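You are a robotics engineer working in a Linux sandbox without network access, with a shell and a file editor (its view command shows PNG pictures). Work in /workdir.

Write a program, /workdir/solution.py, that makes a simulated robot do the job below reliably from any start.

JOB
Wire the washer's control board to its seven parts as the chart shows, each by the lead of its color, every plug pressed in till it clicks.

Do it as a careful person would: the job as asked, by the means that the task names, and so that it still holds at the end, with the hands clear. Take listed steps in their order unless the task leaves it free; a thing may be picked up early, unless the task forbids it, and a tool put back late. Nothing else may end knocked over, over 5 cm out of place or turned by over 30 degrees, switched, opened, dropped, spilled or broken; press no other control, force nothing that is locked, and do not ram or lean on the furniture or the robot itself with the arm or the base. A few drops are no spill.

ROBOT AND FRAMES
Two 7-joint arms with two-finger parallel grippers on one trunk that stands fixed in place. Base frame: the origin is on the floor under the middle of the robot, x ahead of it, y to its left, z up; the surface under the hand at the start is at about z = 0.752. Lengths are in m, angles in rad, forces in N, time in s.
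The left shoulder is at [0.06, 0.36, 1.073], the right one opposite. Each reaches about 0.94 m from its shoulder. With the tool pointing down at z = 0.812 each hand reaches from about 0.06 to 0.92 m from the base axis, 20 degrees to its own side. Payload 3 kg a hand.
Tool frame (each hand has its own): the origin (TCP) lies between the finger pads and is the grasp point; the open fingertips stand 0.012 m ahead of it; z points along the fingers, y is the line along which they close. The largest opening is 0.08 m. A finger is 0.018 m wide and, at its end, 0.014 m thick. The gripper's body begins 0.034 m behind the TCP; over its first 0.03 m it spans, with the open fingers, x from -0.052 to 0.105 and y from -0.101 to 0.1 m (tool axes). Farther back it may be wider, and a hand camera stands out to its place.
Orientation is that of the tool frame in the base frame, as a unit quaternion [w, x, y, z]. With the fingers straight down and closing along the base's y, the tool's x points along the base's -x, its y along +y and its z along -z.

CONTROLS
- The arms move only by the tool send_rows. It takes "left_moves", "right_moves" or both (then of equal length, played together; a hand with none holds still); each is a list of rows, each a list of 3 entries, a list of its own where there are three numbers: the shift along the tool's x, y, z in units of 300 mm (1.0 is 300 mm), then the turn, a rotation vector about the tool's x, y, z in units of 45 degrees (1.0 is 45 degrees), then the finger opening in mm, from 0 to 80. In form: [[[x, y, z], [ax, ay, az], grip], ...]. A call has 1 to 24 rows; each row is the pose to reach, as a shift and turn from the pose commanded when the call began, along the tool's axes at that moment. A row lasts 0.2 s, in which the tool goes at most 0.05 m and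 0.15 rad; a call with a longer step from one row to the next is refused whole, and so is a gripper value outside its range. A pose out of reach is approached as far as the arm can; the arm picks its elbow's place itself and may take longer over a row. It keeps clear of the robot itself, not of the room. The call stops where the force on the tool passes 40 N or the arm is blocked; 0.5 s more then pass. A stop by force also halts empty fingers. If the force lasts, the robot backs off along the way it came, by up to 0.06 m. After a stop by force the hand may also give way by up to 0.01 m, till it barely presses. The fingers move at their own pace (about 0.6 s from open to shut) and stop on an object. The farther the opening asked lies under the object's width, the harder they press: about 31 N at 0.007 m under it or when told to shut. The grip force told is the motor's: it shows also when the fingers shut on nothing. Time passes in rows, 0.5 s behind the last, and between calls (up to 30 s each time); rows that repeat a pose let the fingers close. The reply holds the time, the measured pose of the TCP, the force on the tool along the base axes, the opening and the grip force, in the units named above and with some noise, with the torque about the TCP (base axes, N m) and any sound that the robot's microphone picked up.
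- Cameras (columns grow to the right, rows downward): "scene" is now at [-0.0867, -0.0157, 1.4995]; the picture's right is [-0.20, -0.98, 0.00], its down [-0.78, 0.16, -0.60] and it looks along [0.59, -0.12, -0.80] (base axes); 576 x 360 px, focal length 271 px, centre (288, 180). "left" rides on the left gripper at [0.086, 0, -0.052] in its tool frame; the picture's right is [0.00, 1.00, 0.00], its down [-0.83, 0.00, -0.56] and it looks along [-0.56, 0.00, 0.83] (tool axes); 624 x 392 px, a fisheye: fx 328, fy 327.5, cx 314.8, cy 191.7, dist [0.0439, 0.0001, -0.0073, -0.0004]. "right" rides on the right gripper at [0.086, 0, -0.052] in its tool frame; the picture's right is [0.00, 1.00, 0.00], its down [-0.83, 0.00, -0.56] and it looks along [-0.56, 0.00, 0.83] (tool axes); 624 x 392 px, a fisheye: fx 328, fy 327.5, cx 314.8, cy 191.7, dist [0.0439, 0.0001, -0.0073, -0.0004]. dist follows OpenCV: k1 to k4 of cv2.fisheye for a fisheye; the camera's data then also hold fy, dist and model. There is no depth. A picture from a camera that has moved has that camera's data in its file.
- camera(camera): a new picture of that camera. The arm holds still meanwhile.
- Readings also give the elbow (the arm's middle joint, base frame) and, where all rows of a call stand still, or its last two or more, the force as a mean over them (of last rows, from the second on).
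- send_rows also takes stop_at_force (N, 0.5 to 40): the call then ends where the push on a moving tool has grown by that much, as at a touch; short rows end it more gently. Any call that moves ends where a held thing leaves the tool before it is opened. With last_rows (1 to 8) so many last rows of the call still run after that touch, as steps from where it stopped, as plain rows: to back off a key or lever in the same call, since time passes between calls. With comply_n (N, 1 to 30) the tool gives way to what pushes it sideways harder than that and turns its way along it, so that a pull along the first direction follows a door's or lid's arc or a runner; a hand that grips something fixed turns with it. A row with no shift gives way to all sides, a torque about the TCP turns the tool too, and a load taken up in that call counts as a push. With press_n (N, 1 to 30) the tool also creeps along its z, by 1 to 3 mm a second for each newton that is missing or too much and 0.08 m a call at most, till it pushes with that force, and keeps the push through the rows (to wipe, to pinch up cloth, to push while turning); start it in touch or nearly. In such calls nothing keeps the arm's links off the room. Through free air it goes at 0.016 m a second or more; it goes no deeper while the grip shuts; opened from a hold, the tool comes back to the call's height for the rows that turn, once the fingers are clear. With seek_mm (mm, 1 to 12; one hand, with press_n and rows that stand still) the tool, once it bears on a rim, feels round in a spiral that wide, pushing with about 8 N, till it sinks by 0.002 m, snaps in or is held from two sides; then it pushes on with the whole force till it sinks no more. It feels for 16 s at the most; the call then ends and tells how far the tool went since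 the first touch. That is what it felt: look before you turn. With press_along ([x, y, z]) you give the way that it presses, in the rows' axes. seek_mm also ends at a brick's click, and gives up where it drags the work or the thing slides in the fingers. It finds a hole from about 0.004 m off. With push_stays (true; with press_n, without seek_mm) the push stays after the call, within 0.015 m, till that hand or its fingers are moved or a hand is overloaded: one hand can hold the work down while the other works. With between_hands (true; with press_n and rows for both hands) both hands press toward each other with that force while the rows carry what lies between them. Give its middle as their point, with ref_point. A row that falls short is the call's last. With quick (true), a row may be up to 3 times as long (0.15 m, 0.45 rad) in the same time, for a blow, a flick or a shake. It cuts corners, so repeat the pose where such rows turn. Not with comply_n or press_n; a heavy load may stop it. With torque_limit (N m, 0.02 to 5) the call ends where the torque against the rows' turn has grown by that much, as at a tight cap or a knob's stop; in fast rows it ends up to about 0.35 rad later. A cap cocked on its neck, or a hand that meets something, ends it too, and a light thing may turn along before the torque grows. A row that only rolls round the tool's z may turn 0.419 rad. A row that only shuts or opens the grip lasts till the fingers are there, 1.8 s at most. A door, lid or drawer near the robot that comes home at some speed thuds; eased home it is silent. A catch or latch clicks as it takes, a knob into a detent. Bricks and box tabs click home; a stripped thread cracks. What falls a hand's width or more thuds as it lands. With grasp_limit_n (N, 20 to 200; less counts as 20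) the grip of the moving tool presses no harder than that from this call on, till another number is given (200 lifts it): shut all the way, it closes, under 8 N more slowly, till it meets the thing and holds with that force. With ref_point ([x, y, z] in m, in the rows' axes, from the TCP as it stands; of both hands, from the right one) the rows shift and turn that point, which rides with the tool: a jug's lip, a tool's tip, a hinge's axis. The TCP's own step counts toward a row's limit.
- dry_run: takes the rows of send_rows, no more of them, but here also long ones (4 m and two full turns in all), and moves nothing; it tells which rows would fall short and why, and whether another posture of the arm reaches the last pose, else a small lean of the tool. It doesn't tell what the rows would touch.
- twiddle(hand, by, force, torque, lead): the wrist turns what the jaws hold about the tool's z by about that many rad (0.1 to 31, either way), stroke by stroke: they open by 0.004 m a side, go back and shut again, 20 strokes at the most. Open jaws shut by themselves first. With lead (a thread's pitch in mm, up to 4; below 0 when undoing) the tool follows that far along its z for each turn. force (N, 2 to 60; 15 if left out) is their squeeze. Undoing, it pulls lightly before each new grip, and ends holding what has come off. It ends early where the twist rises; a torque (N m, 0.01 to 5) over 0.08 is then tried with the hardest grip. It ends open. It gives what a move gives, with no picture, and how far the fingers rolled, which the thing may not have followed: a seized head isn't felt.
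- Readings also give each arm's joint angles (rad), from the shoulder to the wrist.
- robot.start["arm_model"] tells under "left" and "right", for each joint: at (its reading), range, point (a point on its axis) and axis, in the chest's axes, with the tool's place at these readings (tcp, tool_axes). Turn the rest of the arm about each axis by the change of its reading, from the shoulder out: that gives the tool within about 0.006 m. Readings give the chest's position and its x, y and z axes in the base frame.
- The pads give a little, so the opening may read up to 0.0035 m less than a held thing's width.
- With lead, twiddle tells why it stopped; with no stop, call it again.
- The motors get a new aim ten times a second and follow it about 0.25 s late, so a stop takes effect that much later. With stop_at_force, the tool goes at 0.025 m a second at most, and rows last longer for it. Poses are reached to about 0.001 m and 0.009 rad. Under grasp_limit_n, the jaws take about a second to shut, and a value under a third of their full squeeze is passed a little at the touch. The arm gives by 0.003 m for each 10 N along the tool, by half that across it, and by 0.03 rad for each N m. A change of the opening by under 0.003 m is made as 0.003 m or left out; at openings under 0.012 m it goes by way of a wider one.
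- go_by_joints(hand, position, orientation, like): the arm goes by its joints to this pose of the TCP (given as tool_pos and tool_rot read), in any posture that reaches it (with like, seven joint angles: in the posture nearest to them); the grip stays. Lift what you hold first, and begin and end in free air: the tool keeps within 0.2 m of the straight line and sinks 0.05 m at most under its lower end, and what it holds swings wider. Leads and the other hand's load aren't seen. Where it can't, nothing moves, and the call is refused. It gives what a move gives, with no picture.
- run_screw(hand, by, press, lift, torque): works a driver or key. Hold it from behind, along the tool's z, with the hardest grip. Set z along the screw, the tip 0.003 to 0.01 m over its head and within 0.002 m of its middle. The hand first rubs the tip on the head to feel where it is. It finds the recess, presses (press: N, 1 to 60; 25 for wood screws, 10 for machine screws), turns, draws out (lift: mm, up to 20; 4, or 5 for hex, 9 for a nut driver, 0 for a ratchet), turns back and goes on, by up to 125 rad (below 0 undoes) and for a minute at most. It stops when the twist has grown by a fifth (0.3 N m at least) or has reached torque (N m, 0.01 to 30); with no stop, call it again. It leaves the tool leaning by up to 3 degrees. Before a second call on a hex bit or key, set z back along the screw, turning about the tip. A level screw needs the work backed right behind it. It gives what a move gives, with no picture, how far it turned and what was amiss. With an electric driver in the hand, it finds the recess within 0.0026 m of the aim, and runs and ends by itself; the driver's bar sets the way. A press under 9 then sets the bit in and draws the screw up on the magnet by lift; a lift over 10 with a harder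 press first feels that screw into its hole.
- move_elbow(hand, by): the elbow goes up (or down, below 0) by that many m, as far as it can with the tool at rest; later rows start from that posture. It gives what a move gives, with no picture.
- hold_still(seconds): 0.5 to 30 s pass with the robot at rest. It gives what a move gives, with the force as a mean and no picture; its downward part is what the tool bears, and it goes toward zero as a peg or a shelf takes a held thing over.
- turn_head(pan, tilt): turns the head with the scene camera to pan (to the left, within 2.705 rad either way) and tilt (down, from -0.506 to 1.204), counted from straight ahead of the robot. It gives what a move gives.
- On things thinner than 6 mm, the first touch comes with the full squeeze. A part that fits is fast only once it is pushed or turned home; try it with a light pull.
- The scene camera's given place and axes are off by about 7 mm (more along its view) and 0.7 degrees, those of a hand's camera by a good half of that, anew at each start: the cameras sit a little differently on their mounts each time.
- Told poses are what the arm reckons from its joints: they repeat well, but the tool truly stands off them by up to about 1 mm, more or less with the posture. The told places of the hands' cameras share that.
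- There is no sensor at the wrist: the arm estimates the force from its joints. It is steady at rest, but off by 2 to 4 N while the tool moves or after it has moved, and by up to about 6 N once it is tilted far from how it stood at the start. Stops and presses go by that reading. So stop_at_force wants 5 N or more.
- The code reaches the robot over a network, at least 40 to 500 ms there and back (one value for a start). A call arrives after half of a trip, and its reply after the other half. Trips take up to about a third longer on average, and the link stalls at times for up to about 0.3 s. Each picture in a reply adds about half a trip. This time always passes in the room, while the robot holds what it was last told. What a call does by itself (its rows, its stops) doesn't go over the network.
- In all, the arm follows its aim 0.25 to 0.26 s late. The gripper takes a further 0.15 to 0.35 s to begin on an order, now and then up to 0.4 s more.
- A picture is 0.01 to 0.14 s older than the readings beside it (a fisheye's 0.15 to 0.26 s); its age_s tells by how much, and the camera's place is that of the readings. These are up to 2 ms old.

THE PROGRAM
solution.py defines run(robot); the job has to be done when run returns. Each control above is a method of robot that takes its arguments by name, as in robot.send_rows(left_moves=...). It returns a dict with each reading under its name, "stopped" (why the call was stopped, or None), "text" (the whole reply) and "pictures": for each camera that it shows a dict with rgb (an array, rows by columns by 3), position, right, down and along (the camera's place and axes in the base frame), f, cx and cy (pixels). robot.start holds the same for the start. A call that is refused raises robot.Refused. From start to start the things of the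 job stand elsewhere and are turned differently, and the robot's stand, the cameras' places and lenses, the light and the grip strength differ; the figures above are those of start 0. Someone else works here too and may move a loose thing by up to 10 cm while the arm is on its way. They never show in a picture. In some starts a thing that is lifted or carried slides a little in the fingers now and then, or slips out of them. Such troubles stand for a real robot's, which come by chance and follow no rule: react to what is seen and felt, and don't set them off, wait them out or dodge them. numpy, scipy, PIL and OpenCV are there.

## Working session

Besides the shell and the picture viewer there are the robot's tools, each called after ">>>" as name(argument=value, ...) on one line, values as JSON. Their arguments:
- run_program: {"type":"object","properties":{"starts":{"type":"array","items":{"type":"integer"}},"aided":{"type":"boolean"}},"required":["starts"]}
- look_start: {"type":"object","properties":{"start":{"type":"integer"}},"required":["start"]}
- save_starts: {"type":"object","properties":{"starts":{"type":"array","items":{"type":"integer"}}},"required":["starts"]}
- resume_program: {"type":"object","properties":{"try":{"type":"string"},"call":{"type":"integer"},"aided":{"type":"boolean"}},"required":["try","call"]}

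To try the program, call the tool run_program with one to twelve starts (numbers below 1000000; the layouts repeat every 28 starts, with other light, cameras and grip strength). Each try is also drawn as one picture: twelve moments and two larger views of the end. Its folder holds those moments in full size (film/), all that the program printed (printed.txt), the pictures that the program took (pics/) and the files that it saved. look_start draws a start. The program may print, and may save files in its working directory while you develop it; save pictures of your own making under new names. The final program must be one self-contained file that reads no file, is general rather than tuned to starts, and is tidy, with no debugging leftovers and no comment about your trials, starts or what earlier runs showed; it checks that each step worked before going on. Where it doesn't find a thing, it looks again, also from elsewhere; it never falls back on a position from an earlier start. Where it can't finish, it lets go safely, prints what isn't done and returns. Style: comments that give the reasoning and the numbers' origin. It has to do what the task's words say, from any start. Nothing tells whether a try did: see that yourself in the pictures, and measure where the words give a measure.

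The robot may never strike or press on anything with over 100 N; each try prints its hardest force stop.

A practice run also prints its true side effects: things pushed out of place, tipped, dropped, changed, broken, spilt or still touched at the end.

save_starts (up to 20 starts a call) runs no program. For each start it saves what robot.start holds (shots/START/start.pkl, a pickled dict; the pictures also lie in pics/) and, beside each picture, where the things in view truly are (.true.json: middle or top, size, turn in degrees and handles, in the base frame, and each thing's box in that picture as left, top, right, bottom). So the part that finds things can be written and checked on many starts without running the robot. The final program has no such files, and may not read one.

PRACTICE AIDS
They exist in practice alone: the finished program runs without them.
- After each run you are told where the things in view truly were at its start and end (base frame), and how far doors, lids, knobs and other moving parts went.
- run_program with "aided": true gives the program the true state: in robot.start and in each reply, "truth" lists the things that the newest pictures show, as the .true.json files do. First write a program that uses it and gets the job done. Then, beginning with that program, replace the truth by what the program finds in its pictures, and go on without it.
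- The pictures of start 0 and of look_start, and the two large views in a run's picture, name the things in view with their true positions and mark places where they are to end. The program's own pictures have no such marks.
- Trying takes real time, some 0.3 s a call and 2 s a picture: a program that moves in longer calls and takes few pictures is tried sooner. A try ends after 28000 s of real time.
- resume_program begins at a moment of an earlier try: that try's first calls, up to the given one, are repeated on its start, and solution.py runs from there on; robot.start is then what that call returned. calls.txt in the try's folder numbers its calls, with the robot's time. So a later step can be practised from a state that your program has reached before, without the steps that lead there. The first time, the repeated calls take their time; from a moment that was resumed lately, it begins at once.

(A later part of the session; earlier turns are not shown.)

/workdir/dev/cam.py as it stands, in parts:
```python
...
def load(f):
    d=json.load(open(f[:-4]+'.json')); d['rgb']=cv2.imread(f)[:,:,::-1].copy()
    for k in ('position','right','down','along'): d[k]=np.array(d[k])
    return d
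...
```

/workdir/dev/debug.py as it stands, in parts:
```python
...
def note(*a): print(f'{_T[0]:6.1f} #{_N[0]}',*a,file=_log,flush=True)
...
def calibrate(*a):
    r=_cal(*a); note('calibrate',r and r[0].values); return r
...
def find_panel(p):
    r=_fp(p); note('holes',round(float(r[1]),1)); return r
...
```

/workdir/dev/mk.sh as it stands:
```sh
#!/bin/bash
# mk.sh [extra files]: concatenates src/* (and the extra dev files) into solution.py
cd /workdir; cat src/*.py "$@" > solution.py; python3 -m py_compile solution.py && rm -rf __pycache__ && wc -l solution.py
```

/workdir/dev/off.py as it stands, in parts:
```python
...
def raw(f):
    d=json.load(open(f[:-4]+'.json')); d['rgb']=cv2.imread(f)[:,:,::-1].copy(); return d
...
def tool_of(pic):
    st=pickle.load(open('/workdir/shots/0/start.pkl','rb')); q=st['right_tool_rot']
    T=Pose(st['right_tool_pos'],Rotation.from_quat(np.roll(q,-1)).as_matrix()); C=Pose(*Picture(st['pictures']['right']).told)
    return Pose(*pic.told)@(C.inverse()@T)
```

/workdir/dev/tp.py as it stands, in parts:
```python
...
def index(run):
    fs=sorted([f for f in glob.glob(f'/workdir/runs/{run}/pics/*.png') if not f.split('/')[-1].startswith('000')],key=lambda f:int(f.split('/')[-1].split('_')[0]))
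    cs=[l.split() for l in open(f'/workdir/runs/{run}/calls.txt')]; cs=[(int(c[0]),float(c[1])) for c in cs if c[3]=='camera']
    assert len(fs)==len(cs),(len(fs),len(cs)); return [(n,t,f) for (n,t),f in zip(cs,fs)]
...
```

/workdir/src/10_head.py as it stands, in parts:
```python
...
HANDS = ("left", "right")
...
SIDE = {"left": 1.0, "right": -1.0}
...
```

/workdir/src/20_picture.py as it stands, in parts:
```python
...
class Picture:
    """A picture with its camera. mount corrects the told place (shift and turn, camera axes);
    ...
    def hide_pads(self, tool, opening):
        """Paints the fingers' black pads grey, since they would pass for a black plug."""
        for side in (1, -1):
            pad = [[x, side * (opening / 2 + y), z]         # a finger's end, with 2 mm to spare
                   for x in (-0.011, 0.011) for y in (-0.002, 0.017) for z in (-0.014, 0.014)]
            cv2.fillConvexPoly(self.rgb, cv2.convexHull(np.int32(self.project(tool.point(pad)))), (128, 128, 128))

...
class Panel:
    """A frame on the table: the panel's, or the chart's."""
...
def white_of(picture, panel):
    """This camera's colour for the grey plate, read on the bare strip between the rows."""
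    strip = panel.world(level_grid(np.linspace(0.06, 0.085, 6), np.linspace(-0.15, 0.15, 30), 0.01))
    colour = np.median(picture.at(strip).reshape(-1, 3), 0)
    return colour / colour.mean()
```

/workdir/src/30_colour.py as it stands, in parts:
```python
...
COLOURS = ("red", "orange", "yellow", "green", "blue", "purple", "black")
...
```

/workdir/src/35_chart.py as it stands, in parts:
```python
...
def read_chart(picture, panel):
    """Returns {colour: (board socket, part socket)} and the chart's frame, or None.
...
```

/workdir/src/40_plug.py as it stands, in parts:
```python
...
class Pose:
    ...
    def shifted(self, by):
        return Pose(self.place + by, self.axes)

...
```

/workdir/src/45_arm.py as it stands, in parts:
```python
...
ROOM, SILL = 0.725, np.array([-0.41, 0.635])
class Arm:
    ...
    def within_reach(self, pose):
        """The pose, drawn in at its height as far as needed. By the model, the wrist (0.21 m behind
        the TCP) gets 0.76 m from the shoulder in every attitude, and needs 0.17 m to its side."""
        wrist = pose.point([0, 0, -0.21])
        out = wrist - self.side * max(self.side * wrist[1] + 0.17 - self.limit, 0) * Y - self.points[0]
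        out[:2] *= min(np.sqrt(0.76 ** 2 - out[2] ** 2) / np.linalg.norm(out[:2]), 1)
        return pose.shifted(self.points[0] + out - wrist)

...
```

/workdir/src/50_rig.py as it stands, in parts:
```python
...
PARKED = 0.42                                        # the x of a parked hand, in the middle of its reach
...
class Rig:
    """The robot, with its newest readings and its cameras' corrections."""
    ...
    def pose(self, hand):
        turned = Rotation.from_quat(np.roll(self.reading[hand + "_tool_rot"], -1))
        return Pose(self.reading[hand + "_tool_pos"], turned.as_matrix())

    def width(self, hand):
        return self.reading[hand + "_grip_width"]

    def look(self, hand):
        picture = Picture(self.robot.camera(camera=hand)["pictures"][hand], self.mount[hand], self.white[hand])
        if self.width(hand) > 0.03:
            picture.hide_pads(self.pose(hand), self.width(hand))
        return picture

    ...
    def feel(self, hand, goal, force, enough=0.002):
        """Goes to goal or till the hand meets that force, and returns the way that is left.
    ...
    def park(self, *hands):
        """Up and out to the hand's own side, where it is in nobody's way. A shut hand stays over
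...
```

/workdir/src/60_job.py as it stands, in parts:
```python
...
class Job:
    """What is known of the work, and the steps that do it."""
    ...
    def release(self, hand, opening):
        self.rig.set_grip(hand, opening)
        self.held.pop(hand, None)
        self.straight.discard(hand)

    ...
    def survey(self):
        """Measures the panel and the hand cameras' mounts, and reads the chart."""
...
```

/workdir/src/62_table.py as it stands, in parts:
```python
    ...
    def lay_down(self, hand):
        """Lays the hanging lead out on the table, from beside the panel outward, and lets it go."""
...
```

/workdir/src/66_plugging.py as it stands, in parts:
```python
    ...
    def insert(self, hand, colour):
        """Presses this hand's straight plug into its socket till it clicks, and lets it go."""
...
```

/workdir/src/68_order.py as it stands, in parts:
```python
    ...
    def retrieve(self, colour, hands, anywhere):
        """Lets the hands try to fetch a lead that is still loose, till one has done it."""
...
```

View /workdir/v/a.png

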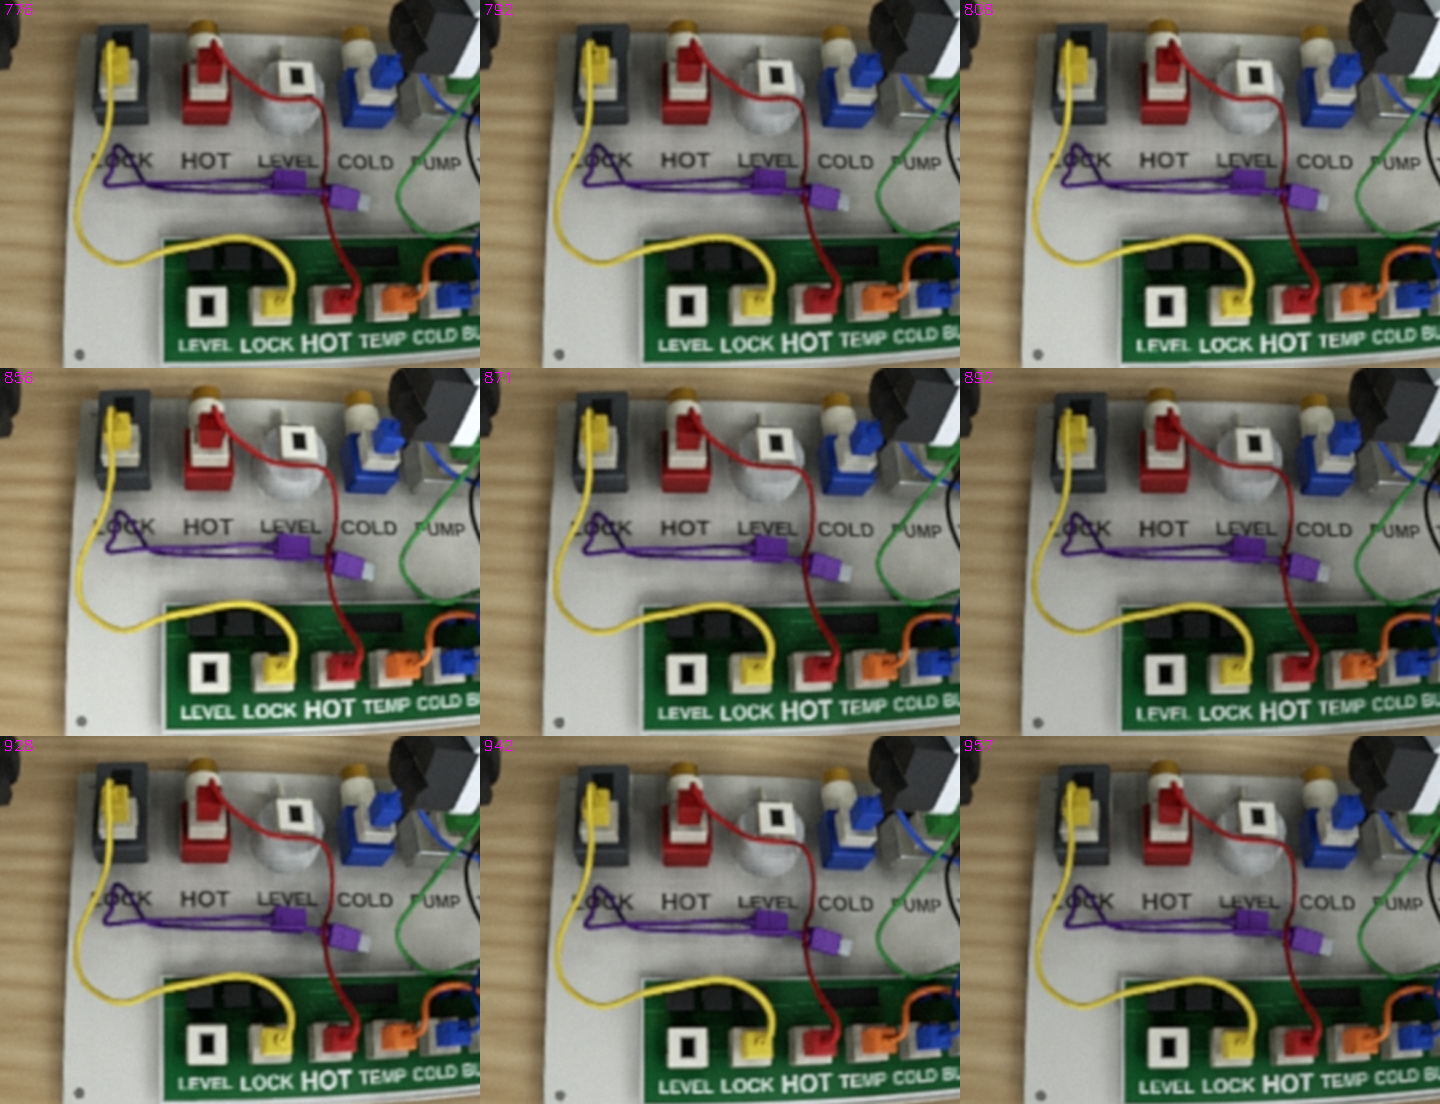

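```bash
cd /workdir && cat > dev/rebuild.py <<'E'
# rebuild.py RUN: the survey of a clean run, from its pictures
exec(open('/workdir/dev/off.py').read()); sys.path.insert(0,'/workdir/dev')
from tp import index
def rebuild(run):
    I=index(run); fs=[f for _,_,f in I]; k=next(i for i,f in enumerate(fs) if 'right' in f.split('/')[-1])
    files={'left':fs[k-8:k],'right':fs[k:k+8]}
    def pic(f,*a):
        p=Picture(raw(f),*a); p.hide_pads(tool_of(p),.08); return p
    panel,_=find_panel(pic(fs[k-9])); views={h:[pic(f) for f in files[h]] for h in HANDS}
    panel,mount=calibrate(views,panel); white={h:white_of(views[h][4],panel) for h in HANDS}
    wiring,chart=read_chart(pic(fs[k+8],mount['left'],white['left']),panel)
    S=dict(panel=panel.values,chart=chart.values,wiring=wiring,mount=mount,white=white,bare={h:[v.data for v in views[h][:3]] for h in HANDS},arm_model=pickle.load(open('/workdir/shots/0/start.pkl','rb'))['arm_model'])
    pickle.dump(S,open(f'/workdir/dev/state_{run}.pkl','wb')); return S
if __name__=='__main__':
    for r in sys.argv[1:]: S=rebuild(r); print(S['panel'],S['chart'],S['wiring'])
E
python3 dev/rebuild.py 034_start2028 034_start2033 034_start2016 034_start2017 034_start2036
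cat > dev/res.py <<'E'

def restore(robot,run_name,seated=()):
    S=_pickle.load(open(f'/workdir/dev/state_{run_name}.pkl','rb'))
    robot.start.setdefault('arm_model',S['arm_model'])
    j=Job(robot); rig=j.rig; j.panel=Panel(*S['panel']); j.chart=Panel(*S['chart']); j.wiring=S['wiring']; rig.mount=S['mount']; rig.white=S['white']
    rig.over_table=max(PARKED,j.panel.origin[0]+.02)
    for h,arm in rig.arms.items():
        arm.limit,arm.sill=ROOM+arm.side*j.panel.origin[1],SILL+j.panel.origin[:2]; j.bare[h]=[Picture(d,rig.mount[h],rig.white[h]) for d in S['bare'][h]]
    j.seated={s for c in seated for s in j.wiring[c]}
    return j
E
cat > dev/e18.py <<'E'
def run(robot):
    j=restore(robot,'034_start2028',[c for c in COLOURS if c!='black']); rig=j.rig; hand='right'; rig.grip[hand]=0
    g=rig.pose(hand); print(rig.width(hand),g.place,g.axes)
    cc=Rig.call
    def c(self,control,**k):
        r=cc(self,control,**k)
        if control=='send_rows': robot.camera(camera='scene'); robot.camera(camera='right'); print(_N[0],self.pose(hand).place,self.width(hand),r['stopped'],r.get('heard'))
        return r
    robot.turn_head(pan=-.6,tilt=.8)
    Rig.call=c
    rig.feel(hand,rig.arms[hand].within_reach(g.shifted(Z*.3)),6); j.lay_down(hand); j.release(hand,26); rig.park(hand)
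E
dev/mk.sh dev/debug.py dev/res.py dev/e18.py
```

```text
[ 0.555  -0.0999  0.739   0.0002] [ 0.8937 -0.0198  0.74   -0.2607] {'red': (2, 8), 'orange': (3, 12), 'yellow': (1, 7), 'green': (6, 11), 'blue': (4, 10), 'purple': (0, 9), 'black': (5, 13)}
[ 0.4544 -0.1005  0.7402  0.0003] [ 0.7986 -0.1512  0.74   -0.0339] {'red': (2, 8), 'orange': (3, 12), 'yellow': (1, 7), 'green': (6, 11), 'blue': (4, 10), 'purple': (0, 9), 'black': (5, 13)}
[ 0.4545 -0.1003  0.7396  0.0002] [ 0.7793 -0.2135  0.74   -0.2831] {'red': (2, 8), 'orange': (3, 12), 'yellow': (1, 7), 'green': (6, 11), 'blue': (4, 10), 'purple': (0, 9), 'black': (5, 13)}
[ 0.555  -0.001   0.7395  0.0017] [0.9252 0.0047 0.74   0.0553] {'red': (2, 8), 'orange': (3, 12), 'yellow': (1, 7), 'green': (6, 11), 'blue': (4, 10), 'purple': (0, 9), 'black': (5, 13)}
[ 0.4048 -0.0008  0.7398  0.001 ] [ 0.7386 -0.1008  0.74   -0.3411] {'red': (2, 8), 'orange': (3, 12), 'yellow': (1, 7), 'green': (6, 11), 'blue': (4, 10), 'purple': (0, 9), 'black': (5, 13)}
1613 solution.py
```

>>> resume_program(try="034_start2028", call=721)

```text
start 2028: the program ran to its end; ended at 1412 s after 46 calls; force stops 1, the hardest at 40 N; side effects: none; picture: runs/035_start2028/film.png
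truly, at the start (base frame, m): yellow lead middle [0.662, 0.325, 0.744]; yellow plug middle [0.635, 0.229, 0.748], turned -74.0 degrees; yellow plug middle [0.677, 0.219, 0.748], turned -52.0 degrees; red lead middle [0.654, -0.475, 0.745]; red plug middle [0.583, -0.397, 0.748], turned -58.0 degrees; red plug middle [0.62, -0.379, 0.748], turned -63.0 degrees; purple lead middle [0.491, -0.483, 0.743]; purple plug middle [0.459, -0.384, 0.748], turned -84.0 degrees; purple plug middle [0.501, -0.38, 0.748], turned -81.0 degrees; blue lead middle [0.467, 0.281, 0.743]; blue plug middle [0.438, 0.182, 0.748], turned -98.0 degrees; blue plug middle [0.479, 0.178, 0.748], turned -94.0 degrees; green lead middle [0.7, 0.335, 0.744]; green plug middle [0.721, 0.233, 0.748], turned -69.0 degrees; green plug middle [0.753, 0.247, 0.748], turned -52.0 degrees; orange lead middle [0.548, 0.292, 0.743]
truly, at the end (base frame, m): yellow lead middle [0.644, 0.014, 0.8]; yellow plug middle [0.71, 0.086, 0.804], turned 1.0 degrees; yellow plug middle [0.555, -0.016, 0.784], turned -180.0 degrees; red lead middle [0.65, -0.044, 0.798]; red plug middle [0.555, -0.058, 0.784], turned 1.0 degrees; red plug middle [0.71, 0.024, 0.804], turned -180.0 degrees; purple lead middle [0.489, -0.483, 0.743]; purple plug middle [0.459, -0.384, 0.748], turned -83.0 degrees; purple plug middle [0.487, -0.382, 0.748], turned -80.0 degrees; blue lead middle [0.642, -0.156, 0.802]; blue plug middle [0.71, -0.1, 0.804], turned 0.0 degrees; blue plug middle [0.555, -0.142, 0.784], turned 180.0 degrees; green lead middle [0.627, -0.161, 0.806]; green plug middle [0.555, -0.226, 0.784], turned -180.0 degrees; green plug middle [0.71, -0.162, 0.804], turned 1.0 degrees; orange lead middle [0.65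, -0.14, 0.811]
0.0195 [ 0.6557 -0.5129  0.7524] [[ 0.4898  0.8718  0.0003]
 [ 0.8718 -0.4898 -0.0045]
 [-0.0037  0.0024 -1.    ]]
1 [ 0.6561 -0.5131  0.8507] 0.0 None None
2 [ 0.6554 -0.513   0.9485] 0.0 None None
3 [ 0.6559 -0.5133  1.0485] 0.0 None None
4 [ 0.6557 -0.5131  1.052 ] 0.0 None None
5 [ 0.6288 -0.4368  1.1305] 0.0 None None
6 [ 0.621  -0.4097  1.1603] 0.0 None None
7 [ 0.6197 -0.4008  1.0385] 0.0 None None
8 [ 0.6196 -0.4594  0.8986] 0.0 None None
9 [ 0.6206 -0.5396  0.7891] 0.0 None None
10 [ 0.6205 -0.5392  0.7641] 0.0 None None
11 [ 0.6205 -0.5392  0.764 ] 0.0499 None None
12 [ 0.6199 -0.54    0.8688] 0.0499 None None
13 [ 0.6199 -0.5399  0.8688] 0.0259 None None
14 [ 0.6204 -0.5398  1.0403] 0.0259 None None
15 [ 0.4201 -0.4609  1.1209] 0.0259 None None
```

```bash
cd /workdir && cat > dev/e19.py <<'E'
# fetch experiment: every lead is fetched by its cable; pictures after the release
def run(robot):
    j=Job(robot); rig=j.rig; j.survey()
    ld=Job.lay_down
    def l(self,hand):
        note('WIDTH',rig.width(hand)); robot.camera(camera='scene'); ld(self,hand); robot.camera(camera='scene'); rig.look(hand); note('LAID',_K[hand])
    Job.lay_down=l
    for hand,cs in (('right',('black','purple','red')),('left',('blue','orange','yellow','green'))):
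        robot.turn_head(pan=SIDE[hand]*.55,tilt=.8)
        for c in cs+cs[:2]: j.retrieve(c,[hand],True)
E
dev/mk.sh dev/debug.py dev/e19.py
```

```text
1602 solution.py
```

>>> run_program(starts=[12,15,16,19,23], aided=true)

```text
start 12: the program ran to its end; ended at 1049 s after 478 calls; force stops 1, the hardest at 40 N; side effects: wb orange lead is still touched; picture: runs/036_start12/film.png
truly, at the start (base frame, m): yellow lead middle [0.662, 0.325, 0.744]; yellow plug middle [0.635, 0.229, 0.748], turned -74.0 degrees; yellow plug middle [0.677, 0.219, 0.748], turned -52.0 degrees; red lead middle [0.654, -0.475, 0.745]; red plug middle [0.583, -0.397, 0.748], turned -58.0 degrees; red plug middle [0.62, -0.379, 0.748], turned -63.0 degrees; purple lead middle [0.491, -0.483, 0.743]; purple plug middle [0.459, -0.384, 0.748], turned -84.0 degrees; purple plug middle [0.501, -0.38, 0.748], turned -81.0 degrees; blue lead middle [0.467, 0.281, 0.743]; blue plug middle [0.438, 0.182, 0.748], turned -98.0 degrees; blue plug middle [0.479, 0.178, 0.748], turned -94.0 degrees; green lead middle [0.7, 0.335, 0.744]; green plug middle [0.721, 0.233, 0.748], turned -69.0 degrees; green plug middle [0.753, 0.247, 0.748], turned -52.0 degrees; orange lead middle [0.548, 0.292, 0.743]
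truly, at the end (base frame, m): yellow lead middle [0.645, 0.273, 0.766]; yellow plug middle [0.579, 0.245, 0.751], turned -112.0 degrees; yellow plug middle [0.586, 0.202, 0.748], turned -33.0 degrees; red lead middle [0.496, -0.54, 0.746]; red plug middle [0.539, -0.4, 0.748], turned -129.0 degrees; red plug middle [0.601, -0.592, 0.749], turned -156.0 degrees; purple lead middle [0.646, -0.543, 0.773]; purple plug middle [0.666, -0.502, 0.749], turned -78.0 degrees; purple plug middle [0.599, -0.46, 0.75], turned -48.0 degrees; blue lead middle [0.549, 0.369, 0.777]; blue plug middle [0.573, 0.351, 0.748], turned -124.0 degrees; blue plug middle [0.6, 0.273, 0.748], turned 73.0 degrees; green lead middle [0.618, 0.349, 0.755]; green plug middle [0.612, 0.286, 0.748], turned 81.0 degrees; green plug middle [0.627, 0.239, 0.748], turned 2.0 degrees; orange lead middle [0.43, 0.452, 1.043]

start 15: the program ran to its end; ended at 911 s after 468 calls; force stops 1, the hardest at 209 N; side effects: none; picture: runs/036_start15/film.png
truly, at the start (base frame, m): yellow lead middle [0.669, 0.339, 0.743]; yellow plug middle [0.637, 0.241, 0.748], turned -96.0 degrees; yellow plug middle [0.678, 0.236, 0.748], turned -94.0 degrees; red lead middle [0.647, -0.416, 0.743]; red plug middle [0.58, -0.336, 0.748], turned -65.0 degrees; red plug middle [0.618, -0.317, 0.748], turned -66.0 degrees; purple lead middle [0.51, -0.425, 0.743]; purple plug middle [0.484, -0.325, 0.748], turned -87.0 degrees; purple plug middle [0.526, -0.322, 0.748], turned -84.0 degrees; blue lead middle [0.467, 0.358, 0.743]; blue plug middle [0.491, 0.257, 0.748], turned -67.0 degrees; blue plug middle [0.529, 0.275, 0.748], turned -123.0 degrees; green lead middle [0.732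, 0.371, 0.743]; green plug middle [0.727, 0.267, 0.748], turned -80.0 degrees; green plug middle [0.769, 0.274, 0.748], turned -84.0 degrees; orange lead middle [0.56, 0.322, 0.743]
truly, at the end (base frame, m): yellow lead middle [0.585, 0.357, 0.751]; yellow plug middle [0.573, 0.446, 0.748], turned 143.0 degrees; yellow plug middle [0.622, 0.243, 0.749], turned -53.0 degrees; red lead middle [0.647, -0.415, 0.743]; red plug middle [0.58, -0.336, 0.748], turned 105.0 degrees; red plug middle [0.617, -0.315, 0.748], turned -48.0 degrees; purple lead middle [0.629, -0.512, 0.767]; purple plug middle [0.626, -0.395, 0.749], turned 174.0 degrees; purple plug middle [0.622, -0.44, 0.75], turned -159.0 degrees; blue lead middle [0.597, 0.392, 0.767]; blue plug middle [0.621, 0.318, 0.749], turned -114.0 degrees; blue plug middle [0.577, 0.316, 0.752], turned -46.0 degrees; green lead middle [0.583, 0.301, 0.747]; green plug middle [0.653, 0.191, 0.748], turned -47.0 degrees; green plug middle [0.65, 0.426, 0.748], turned -9.0 degrees; orange lead middle [0.601, 0.37, 0.792]

start 16: the program ran to its end; ended at 1068 s after 534 calls; force stops 1, the hardest at 40 N; side effects: none; picture: runs/036_start16/film.png
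truly, at the start (base frame, m): yellow lead middle [0.6, 0.285, 0.743]; yellow plug middle [0.58, 0.183, 0.748], turned -89.0 degrees; yellow plug middle [0.622, 0.184, 0.748], turned -87.0 degrees; red lead middle [0.61, -0.51, 0.743]; red plug middle [0.553, -0.424, 0.748], turned -71.0 degrees; red plug middle [0.592, -0.408, 0.748], turned -72.0 degrees; purple lead middle [0.415, -0.454, 0.743]; purple plug middle [0.388, -0.354, 0.748], turned -87.0 degrees; purple plug middle [0.43, -0.351, 0.748], turned -84.0 degrees; blue lead middle [0.443, 0.296, 0.743]; blue plug middle [0.408, 0.198, 0.748], turned -100.0 degrees; blue plug middle [0.449, 0.192, 0.748], turned -97.0 degrees; green lead middle [0.695, 0.293, 0.743]; green plug middle [0.692, 0.189, 0.748], turned -78.0 degrees; green plug middle [0.733, 0.196, 0.748], turned -83.0 degrees; orange lead middle [0.534, 0.305, 0.743]
truly, at the end (base frame, m): yellow lead middle [0.601, 0.281, 0.743]; yellow plug middle [0.58, 0.181, 0.748], turned 90.0 degrees; yellow plug middle [0.623, 0.178, 0.748], turned 172.0 degrees; red lead middle [0.544, -0.513, 0.745]; red plug middle [0.519, -0.42, 0.749], turned -64.0 degrees; red plug middle [0.543, -0.413, 0.748], turned 82.0 degrees; purple lead middle [0.559, -0.476, 0.756]; purple plug middle [0.532, -0.372, 0.748], turned 153.0 degrees; purple plug middle [0.536, -0.609, 0.748], turned 109.0 degrees; blue lead middle [0.529, 0.296, 0.748]; blue plug middle [0.561, 0.166, 0.748], turned -118.0 degrees; blue plug middle [0.565, 0.364, 0.753], turned 50.0 degrees; green lead middle [0.575, 0.297, 0.746]; green plug middle [0.545, 0.307, 0.748], turned 47.0 degrees; green plug middle [0.534, 0.193, 0.748], turned -168.0 degrees; orange lead middle [0.603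, 0.385, 0.746]

start 19: the program ran to its end; ended at 1195 s after 556 calls; force stops 1, the hardest at 40 N; side effects: none; picture: runs/036_start19/film.png
truly, at the start (base frame, m): yellow lead middle [0.57, 0.269, 0.743]; yellow plug middle [0.582, 0.166, 0.748], turned -71.0 degrees; yellow plug middle [0.622, 0.18, 0.748], turned -69.0 degrees; red lead middle [0.523, -0.481, 0.743]; red plug middle [0.527, -0.377, 0.748], turned -106.0 degrees; red plug middle [0.568, -0.387, 0.748], turned -107.0 degrees; purple lead middle [0.412, -0.441, 0.743]; purple plug middle [0.394, -0.338, 0.748], turned -91.0 degrees; purple plug middle [0.436, -0.339, 0.748], turned -88.0 degrees; blue lead middle [0.43, 0.315, 0.743]; blue plug middle [0.426, 0.211, 0.748], turned -83.0 degrees; blue plug middle [0.467, 0.218, 0.748], turned -58.0 degrees; green lead middle [0.719, 0.278, 0.743]; green plug middle [0.682, 0.181, 0.748], turned -98.0 degrees; green plug middle [0.723, 0.174, 0.748], turned -102.0 degrees; orange lead middle [0.478, 0.264, 0.745]
truly, at the end (base frame, m): yellow lead middle [0.568, 0.269, 0.743]; yellow plug middle [0.582, 0.166, 0.748], turned -79.0 degrees; yellow plug middle [0.619, 0.18, 0.748], turned 22.0 degrees; red lead middle [0.619, -0.523, 0.752]; red plug middle [0.58, -0.427, 0.748], turned 21.0 degrees; red plug middle [0.599, -0.429, 0.748], turned 17.0 degrees; purple lead middle [0.512, -0.481, 0.754]; purple plug middle [0.558, -0.341, 0.748], turned -142.0 degrees; purple plug middle [0.521, -0.549, 0.748], turned 177.0 degrees; blue lead middle [0.424, 0.235, 0.746]; blue plug middle [0.462, 0.282, 0.748], turned 60.0 degrees; blue plug middle [0.532, 0.231, 0.748], turned -68.0 degrees; green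 lead middle [0.56, 0.349, 0.762]; green plug middle [0.569, 0.244, 0.748], turned -167.0 degrees; green plug middle [0.582, 0.262, 0.749], turned -171.0 degrees; orange lead middle [0.609, 0.322, 0.747]

start 23: the program ran to its end; ended at 976 s after 457 calls; force stops 0; side effects: none; picture: runs/036_start23/film.png
truly, at the start (base frame, m): yellow lead middle [0.488, 0.339, 0.745]; yellow plug middle [0.495, 0.24, 0.748], turned -92.0 degrees; yellow plug middle [0.535, 0.243, 0.748], turned 92.0 degrees; red lead middle [0.441, -0.447, 0.743]; red plug middle [0.423, -0.345, 0.748], turned -94.0 degrees; red plug middle [0.465, -0.346, 0.748], turned -95.0 degrees; purple lead middle [0.304, -0.419, 0.743]; purple plug middle [0.306, -0.316, 0.748], turned -103.0 degrees; purple plug middle [0.347, -0.325, 0.748], turned -99.0 degrees; blue lead middle [0.326, 0.231, 0.743]; blue plug middle [0.289, 0.134, 0.748], turned -102.0 degrees; blue plug middle [0.33, 0.127, 0.748], turned -99.0 degrees; green lead middle [0.656, 0.319, 0.743]; green plug middle [0.629, 0.219, 0.748], turned -92.0 degrees; green plug middle [0.67, 0.216, 0.748], turned -96.0 degrees; orange lead middle [0.432, 0.342, 0.744]
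truly, at the end (base frame, m): yellow lead middle [0.481, 0.345, 0.743]; yellow plug middle [0.47, 0.253, 0.748], turned -33.0 degrees; yellow plug middle [0.537, 0.242, 0.748], turned 134.0 degrees; red lead middle [0.496, -0.452, 0.744]; red plug middle [0.455, -0.345, 0.749], turned -58.0 degrees; red plug middle [0.501, -0.381, 0.748], turned -108.0 degrees; purple lead middle [0.482, -0.501, 0.749]; purple plug middle [0.499, -0.388, 0.765], turned 76.0 degrees; purple plug middle [0.528, -0.434, 0.749], turned -97.0 degrees; blue lead middle [0.541, 0.368, 0.746]; blue plug middle [0.493, 0.287, 0.749], turned 40.0 degrees; blue plug middle [0.53, 0.283, 0.753], turned -132.0 degrees; green lead middle [0.562, 0.412, 0.763]; green plug middle [0.529, 0.332, 0.751], turned -41.0 degrees; green plug middle [0.555, 0.306, 0.748], turned -8.0 degrees; orange lead middle [0.465, 0.42, 0.749]
```

```bash
cd /workdir; for s in 12 15 16 19; do echo == $s; grep -n -B7 -A3 -E "stopped: stopped" runs/036_start$s/log.txt | grep -B8 -A3 -E "passed|40 N|force on the tool" | cut -c1-260 | head -16; done; grep -h TROUBLE runs/036_start*/log.txt | sed 's/^.*TROUBLE//' | sed 's/by 0.*//' | cut -c1-90 | sort | uniq -c | sort -rn; grep -h "shut" runs/036_start*/log.txt | awk '{printf "%s ", $NF}'
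```

```text
== 12
164- 975.2 #423  TROUBLE in fetch : something lies in the fingers' way
165- 981.0 #425 fetch left orange True
166- 992.5 #431    cable 5263 0 (array([-0.0086,  0.2418,  0.0132]), array([0.9999, 0.013 , 0.    ]), array([-0.0034,  0.2588, -0.9659]))
167- 995.1 #432    swing left off 0.2 dq 0.01 None
168- 996.4 #433    swing left off 0.3 dq 0.05 None
169-1009.7 #438    shut left 2.3
170-1025.3 #442 WIDTH 0.0023
171-1025.3 #442 lay_down left
172:1039.6 #448    send_rows ['l'] stopped: stopped in row 1 (left hand): the force on the tool passed its limit at 40 N (the readings are from after the stop) heard: None [-0. -1.  5.] [ 1. -2. -0.] ['stops so far: 1, the hardest at 40 N']
173-1041.3 #450 LAID 55
== 15
--
152- 847.8 #419 fetch left orange True
153- 854.8 #424    swing left off 0.3 dq 0.01 None
154- 855.8 #425    swing left off 0.2 dq 0.03 None
155- 860.2 #427    cable 1515 2076 (array([0.1664, 0.3305, 0.012 ]), array([-0.7184,  0.6957,  0.    ]), array([ 0.,  0., -1.]))
156- 869.9 #431    shut left 2.2
157- 884.5 #435 WIDTH 0.0022
158- 884.5 #435 lay_down left
159: 898.4 #440    send_rows ['l'] stopped: stopped in row 14 (left hand): the force on the tool passed its limit at 209 N (the readings are from after the stop) heard: None [ 0. -1.  1.] [1. 1. 0.] ['stops so far: 1, the hardest at 209 N']
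160- 898.4 #440    play left miss [16.5 -8.4 15.1] [-0.016 -0.042 -0.022] [0.2, -1.2, 0.6] [-0.353, 0.625, 0.36, 2.049, -0.969, 0.668, -0.819] stopped in row 14 (left hand): the force on the tool passed 
161- 904.8 #444 LAID 55
== 16
103- 658.6 #307    play left miss [ 0.4  0.3 26.5] [ 0.    -0.006  0.006]
104: 660.0 #308    send_rows ['l'] stopped: stopped in row 4 (left hand): TOUCH heard: None [ 0.  1. -0.] [ 2. -0.  1.] []
105- 660.0 #308    play left miss [ 0.6  0.1 25.5] [ 0.    -0.008  0.005]
106- 661.5 #309  TROUBLE in fetch : something lies in the fingers' way
107- 664.8 #311    swing left off 0.4 dq 0.21 None
108- 668.1 #312 fetch left yellow True
109- 678.6 #318    cable 0 190 None
110- 689.8 #324    cable 487 1657 (array([0.0736, 0.3458, 0.007 ]), array([-0.9971, -0.0755,  0.    ]), array([ 0.,  0., -1.]))
111: 696.0 #327    send_rows ['l'] stopped: stopped in row 7 (left hand): the force on the tool passed its limit at 40 N (the readings are from after the stop) heard: None [-0.  3. -1.] [ 1.  0. -1.] ['stops so far: 1, the hardest at 40 N']
112- 696.0 #327    play left miss [ 0.7 -0.5 21.9] [0.    0.    0.002] [-0.1, 3.4, -0.7] [0.792, 0.614, -0.504, 2.213, 0.672, 0.466, 1.398] stopped in row 7 (left hand): the force on the tool passed i
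113: 697.2 #328    send_rows ['l'] stopped: stopped in row 3 (left hand): TOUCH heard: None [-0.  3. -1.] [ 1.  0. -1.] ['stops so far: 1, the hardest at 40 N']
114- 697.2 #328    play left miss [ 0.8 -0.3 21.8] [0.    0.    0.002]
115- 698.5 #329  TROUBLE in fetch : something lies in the fingers' way
116- 699.6 #330    swing left off 0.2 dq 0.0 None
117- 700.7 #331    swing left off 0.4 dq 0.02 None
118- 704.2 #333    swing left off 0.4 dq 0.21 None
== 19
9-  45.3 #29    swing left off 0.4 dq 0.01 None
10-  80.0 #48 calibrate [ 0.505  -0.1002  0.7396 -0.0004]
11-  87.7 #51 fetch right black True
12-  99.9 #57    cable 580 7 (array([-0.0656, -0.2236,  0.0101]), array([-0.9329, -0.3601,  0.    ]), array([ 0.,  0., -1.]))
13: 111.6 #61    send_rows ['r'] stopped: stopped in row 8 (right hand): TOUCH heard: None [ 0. -2. -2.] [-2.  1.  2.] []
14- 111.6 #61    play right miss [ 0.9  0.3 18.6] [-0.001 -0.002  0.004]
15: 113.2 #62    send_rows ['r'] stopped: stopped in row 3 (right hand): TOUCH heard: None [ 1. -1. -2.] [-0.  1.  1.] []
16- 113.2 #62    play right miss [ 0.8  0.1 18.5] [-0.001 -0.002  0.004]
17: 114.6 #63    send_rows ['r'] stopped: stopped in row 2 (right hand): the force on the tool passed its limit at 40 N (the readings are from after the stop) heard: None [ 1. -1. -1.] [-1.  1.  1.] ['stops so far: 1, the hardest at 40 N']
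18- 114.6 #63  TROUBLE in fetch : something lies in the fingers' way
19- 120.9 #65 fetch right black True
20- 131.7 #71    cable 809 3 (array([-0.0668, -0.2238,  0.0071]), array([0.9724, 0.2332, 0.    ]), array([-0.0604,  0.2517, -0.9659]))
21: 138.9 #74    send_rows ['r'] stopped: stopped in row 8 (right hand): TOUCH heard: None [ 0. -1. -2.] [ 1. -0.  2.] ['stops so far: 1, the hardest at 40 N']
22- 138.9 #74    play right miss [ 0.3  0.  19.4] [-0.005 -0.002 -0.005]
23: 140.3 #75    send_rows ['r'] stopped: stopped in row 3 (right hand): TOUCH heard: None [-0. -0. -2.] [ 1. -0.  3.] ['stops so far: 1, the hardest at 40 N']
24- 140.3 #75    play right miss [ 0.5  0.  19.3] [-0.005 -0.002 -0.005]
     24  in fetch : something lies in the fingers' way
      4  in fetch : the cable was missed
2.3 2.3 2.3 2.3 2.0 2.3 1.7 2.6 0.0 2.0 2.3 2.3 1.7 2.0 2.9 2.4 0.0 2.0 1.9 2.4 2.6 2.2 2.2 2.0 2.2 2.0 2.2 2.0 2.2 2.0 2.5 2.2 2.1 1.6 2.2 2.7 2.2 1.9 1.9 2.2 2.6 2.0 2.0 2.0 2.2 2.0 1.6 0.0 0.0 2.2 
```

```bash
cd /workdir && for s in 12 15 16 19 23; do echo == $s; grep -E " fetch [lr]| cable [0-9]|TROUBLE|LAID|miss" runs/036_start$s/log.txt | python3 -c "
import sys,re
cur=''
for l in sys.stdin:
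    w=l.split()
    if ' fetch ' in l and 'TROUBLE' not in l: print(cur); cur=w[4]+' '; m=''
    elif 'TROUBLE' in l: cur+=' '+m+' XX '+l.split(':')[-1][:14]
    elif 'cable' in l:
        a=re.findall(r'array\(\[(.*?)\]\)',l); cur+=' n=%s/%s '%(w[3],w[4])+(' '.join(re.sub(r'\s+','',x) for x in a[:1])+' y=%.1f z=%.2f'%(float(a[1].split(',')[1]),float(a[2].split(',')[2])) if a else '-')
    elif 'miss' in l: m=re.findall(r'\[(.*?)\]',l)[0].split()[-1]
    elif 'LAID' in l: cur+=' OK '+w[-1]
print(cur)"; done
```

```text
== 12

black  n=135/41 - n=530/1157 0.1365,-0.3379,0.007 y=-0.5 z=-0.97 OK 15
purple  n=0/29 - n=524/742 -0.0401,-0.3927,0.007 y=-0.0 z=-1.00 OK 22
red  n=0/19 - n=621/459 0.1054,-0.3993,0.007 y=0.1 z=-1.00 OK 29
black  n=176/0 - n=299/451 -0.0866,-0.3622,0.007 y=-0.9 z=-0.97 OK 36
purple  n=0/0 - n=147/504 0.0104,-0.4318,0.007 y=0.4 z=-1.00 OK 43
blue  n=0/175 - n=573/2882 -0.1098,0.3714,0.007 y=0.1 z=-1.00 OK 17
orange  n=0/566 - n=885/2111 -0.0182,0.356,0.007 y=-0.3 z=-1.00 OK 24
yellow  n=0/142 - n=689/831 0.0818,0.4051,0.007 y=0.1 z=-0.97 OK 31
green  n=0/5483 - n=591/654 0.069,0.4361,0.007 y=0.4 z=-1.00 9.2 XX  the cable was
green  n=0/5310 - n=537/651 0.0775,0.409,0.007 y=0.4 z=-0.97 OK 44
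blue  n=2602/8468 0.035,0.2145,0.0329 y=0.9 z=-0.97 OK 48
orange  n=5296/0 -0.0072,0.2322,0.01 y=0.1 z=-1.00 14.5 XX  something lie
orange  n=5263/0 -0.0086,0.2418,0.0132 y=0.0 z=-0.97 OK 55
== 15

black  n=1568/174 0.0261,-0.2743,0.0091 y=-0.8 z=-0.97 20.6 XX  something lie
black  n=1578/175 - n=1118/1371 0.2094,-0.4152,0.007 y=0.3 z=-1.00 OK 18
purple  n=0/291 - n=647/1431 -0.0223,-0.4247,0.007 y=0.1 z=-0.97 OK 25
red  n=1/408 - n=343/498 0.0785,-0.3908,0.007 y=0.6 z=-0.97 21. XX  something lie
red  n=4/447 - n=432/540 0.0809,-0.3934,0.007 y=0.6 z=-1.00 12.5 XX  something lie
red  n=2/608 - n=399/548 0.0797,-0.392,0.007 y=0.6 z=-0.97 11.8 XX  something lie
black  n=168/182 - n=5/1091 -
purple  n=0/407 - n=496/529 0.0719,-0.4442,0.007 y=0.4 z=-1.00 OK 56
blue  n=0/1702 - n=264/3375 -0.0946,0.3727,0.007 y=-0.4 z=-0.97 OK 17
orange  n=0/3138 - n=1318/1720 -0.0054,0.3737,0.007 y=-0.2 z=-1.00 8.8 XX  the cable was
orange  n=0/3195 - n=1267/1698 -0.0171,0.3853,0.007 y=-0.2 z=-1.00 OK 30
yellow  n=3/3302 - n=618/1401 0.0914,0.3776,0.007 y=0.0 z=-1.00 OK 37
green  n=0/2892 - n=619/833 0.2055,0.3918,0.007 y=-0.2 z=-0.97 OK 44
blue  n=14/2421 - n=370/1135 0.1339,0.3458,0.007 y=-0.7 z=-0.97 OK 51
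orange  n=1515/2076 0.1664,0.3305,0.012 y=0.7 z=-1.00 OK 55
== 16

black  n=1543/49 0.102,-0.3106,0.0078 y=-0.7 z=-1.00 20.6 XX  something lie
black  n=1910/70 - n=1184/1292 0.2423,-0.3518,0.007 y=0.1 z=-1.00 OK 18
purple  n=0/905 - n=796/615 -0.1134,-0.3497,0.007 y=0.1 z=-1.00 OK 25
red  n=0/244 - n=546/1145 0.1433,-0.4388,0.007 y=-0.3 z=-1.00 OK 32
black  n=178/0 - n=516/901 -0.0234,-0.3889,0.007 y=0.0 z=-0.97 OK 39
purple  n=0/109 - n=306/656 0.1287,-0.3979,0.007 y=0.2 z=-1.00 OK 46
blue  n=0/35 - n=513/2878 -0.0475,0.3507,0.007 y=-0.2 z=-0.97 OK 17
orange  n=0/27 - n=884/1451 0.0017,0.3862,0.007 y=-0.2 z=-1.00 OK 24
yellow  n=0/294 - n=483/1675 0.0738,0.345,0.007 y=-0.0 z=-1.00 25.5 XX  something lie
yellow  n=0/190 - n=487/1657 0.0736,0.3458,0.007 y=-0.1 z=-1.00 21.8 XX  something lie
yellow  n=0/317 - n=520/1771 0.0734,0.3418,0.007 y=0.1 z=-0.97 23.6 XX  something lie
green  n=0/264 - n=712/1513 0.1671,0.393,0.007 y=-0.1 z=-0.97 OK 49
blue  n=0/866 - n=118/1244 0.1113,0.475,0.007 y=-0.8 z=-0.97 OK 56
orange  n=0/475 - n=160/1969 0.0856,0.4613,0.007 y=1.0 z=-0.97 17. XX  something lie
orange  n=0/325 - n=261/2027 0.1069,0.463,0.007 y=-1.0 z=-0.97 10.5 XX  something lie
orange  n=0/254 - n=261/2097 0.108,0.4631,0.007 y=-1.0 z=-0.97 10.1 XX  something lie
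== 19

black  n=580/7 -0.0656,-0.2236,0.0101 y=-0.4 z=-1.00 18.5 XX  something lie
black  n=809/3 -0.0668,-0.2238,0.0071 y=0.2 z=-0.97 19.3 XX  something lie
black  n=487/3 - n=787/1702 0.115,-0.4084,0.007 y=-0.5 z=-1.00 OK 21
purple  n=0/331 - n=961/1088 -0.0711,-0.2908,0.007 y=-0.1 z=-1.00 OK 28
red  n=0/84 - n=648/245 0.0277,-0.4398,0.007 y=0.5 z=-0.97 OK 35
black  n=224/2174 -0.049,-0.1966,0.0069 y=-0.6 z=-0.97 19.8 XX  something lie
black  n=308/2190 -0.0489,-0.1965,0.0074 y=-0.6 z=-0.97 19.3 XX  something lie
black  n=319/2132 - n=238/1014 0.026,-0.3516,0.007 y=-0.8 z=-1.00 OK 48
purple  n=1776/4278 0.0042,-0.2219,0.0228 y=-0.8 z=-1.00 OK 52
blue  n=0/180 - n=172/3061 -0.0955,0.4055,0.007 y=-0.2 z=-0.97 OK 17
orange  n=0/339 - n=1175/1862 -0.0531,0.3248,0.007 y=-0.3 z=-0.97 OK 24
yellow  n=69/142 0.1892,0.2883,0.0178 y=-1.0 z=-1.00 10.8 XX  something lie
yellow  n=60/97 0.1852,0.331,0.0152 y=0.1 z=-0.97 OK 31
green  n=0/320 - n=124/1732 0.1511,0.3521,0.007 y=-0.9 z=-1.00 OK 38
blue  n=0/27 - n=0/1498 -
orange  n=0/2 - n=656/776 0.1078,0.3876,0.007 y=-0.3 z=-0.97 10.5 XX  something lie
orange  n=0/3 - n=690/812 0.0957,0.371,0.007 y=-0.6 z=-1.00 12.4 XX  something lie
orange  n=0/13 - n=709/822 0.1066,0.3962,0.007 y=-0.2 z=-1.00 OK 63
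== 23

black  n=115/14 - n=908/1464 0.2545,-0.4252,0.007 y=-0.7 z=-0.97 OK 15
purple  n=0/242 - n=616/946 -0.0719,-0.3409,0.007 y=0.1 z=-1.00 OK 22
red  n=0/162 - n=273/121 0.0575,-0.4108,0.007 y=-0.0 z=-0.97 OK 29
black  n=1178/1859 0.0002,-0.2543,0.0117 y=0.9 z=-0.97 15.3 XX  something lie
black  n=1654/2005 - n=253/994 -
purple  n=1730/1410 0.0975,-0.2089,0.0239 y=-1.0 z=-0.97 OK 42
blue  n=113/3401 - n=409/2285 -0.0991,0.3096,0.007 y=-0.2 z=-0.97 OK 17
orange  n=0/363 - n=1091/1378 0.0065,0.368,0.007 y=0.1 z=-1.00 OK 24
yellow  n=115/140 0.2336,0.2633,0.0181 y=1.0 z=-0.97 10.7 XX  something lie
yellow  n=96/173 0.2712,0.2802,0.026 y=-0.1 z=-0.97 4.7 XX  the cable was
yellow  n=128/139 0.2701,0.2787,0.0268 y=-0.2 z=-1.00  XX  the cable was
green  n=0/104 - n=181/1151 0.2282,0.3281,0.007 y=0.1 z=-1.00 OK 40
blue  n=0/11 - n=146/1383 0.1457,0.388,0.007 y=-0.7 z=-1.00 22. XX  something lie
blue  n=0/0 - n=166/1377 0.1486,0.3888,0.007 y=-0.6 z=-0.97 24. XX  something lie
blue  n=0/21 - n=134/1360 0.1508,0.3901,0.007 y=-0.6 z=-0.97 14.9 XX  something lie
orange  n=0/90 - n=403/792 -
```

```bash
cd /workdir && python3 - <<'E'
import sys,re; sys.path.insert(0,'dev')
from tp import *
ims=[]
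for s in (12,15,16,19,23):
    run=f'036_start{s}'; I=index(run); T=[float(l.split()[0]) for l in open(f'runs/{run}/log.txt') if 'LAID' in l]
    for t in T:
        n,tt,f=[x for x in I if x[1]>=t and 'scene' not in x[2]][0]
        im=cv2.resize(cv2.imread(f)[::-1,::-1][:330,130:500],None,fx=.42,fy=.42,interpolation=cv2.INTER_AREA); cv2.putText(im,f'{s}:{t:.0f}',(3,130),0,.4,(255,0,255),1); ims.append(im)
while len(ims)%10: ims.append(np.zeros_like(ims[0]))
cv2.imwrite('v/a.png',np.vstack([np.hstack(ims[i:i+10]) for i in range(0,len(ims),10)]))
E
```

```text
(no output)
```

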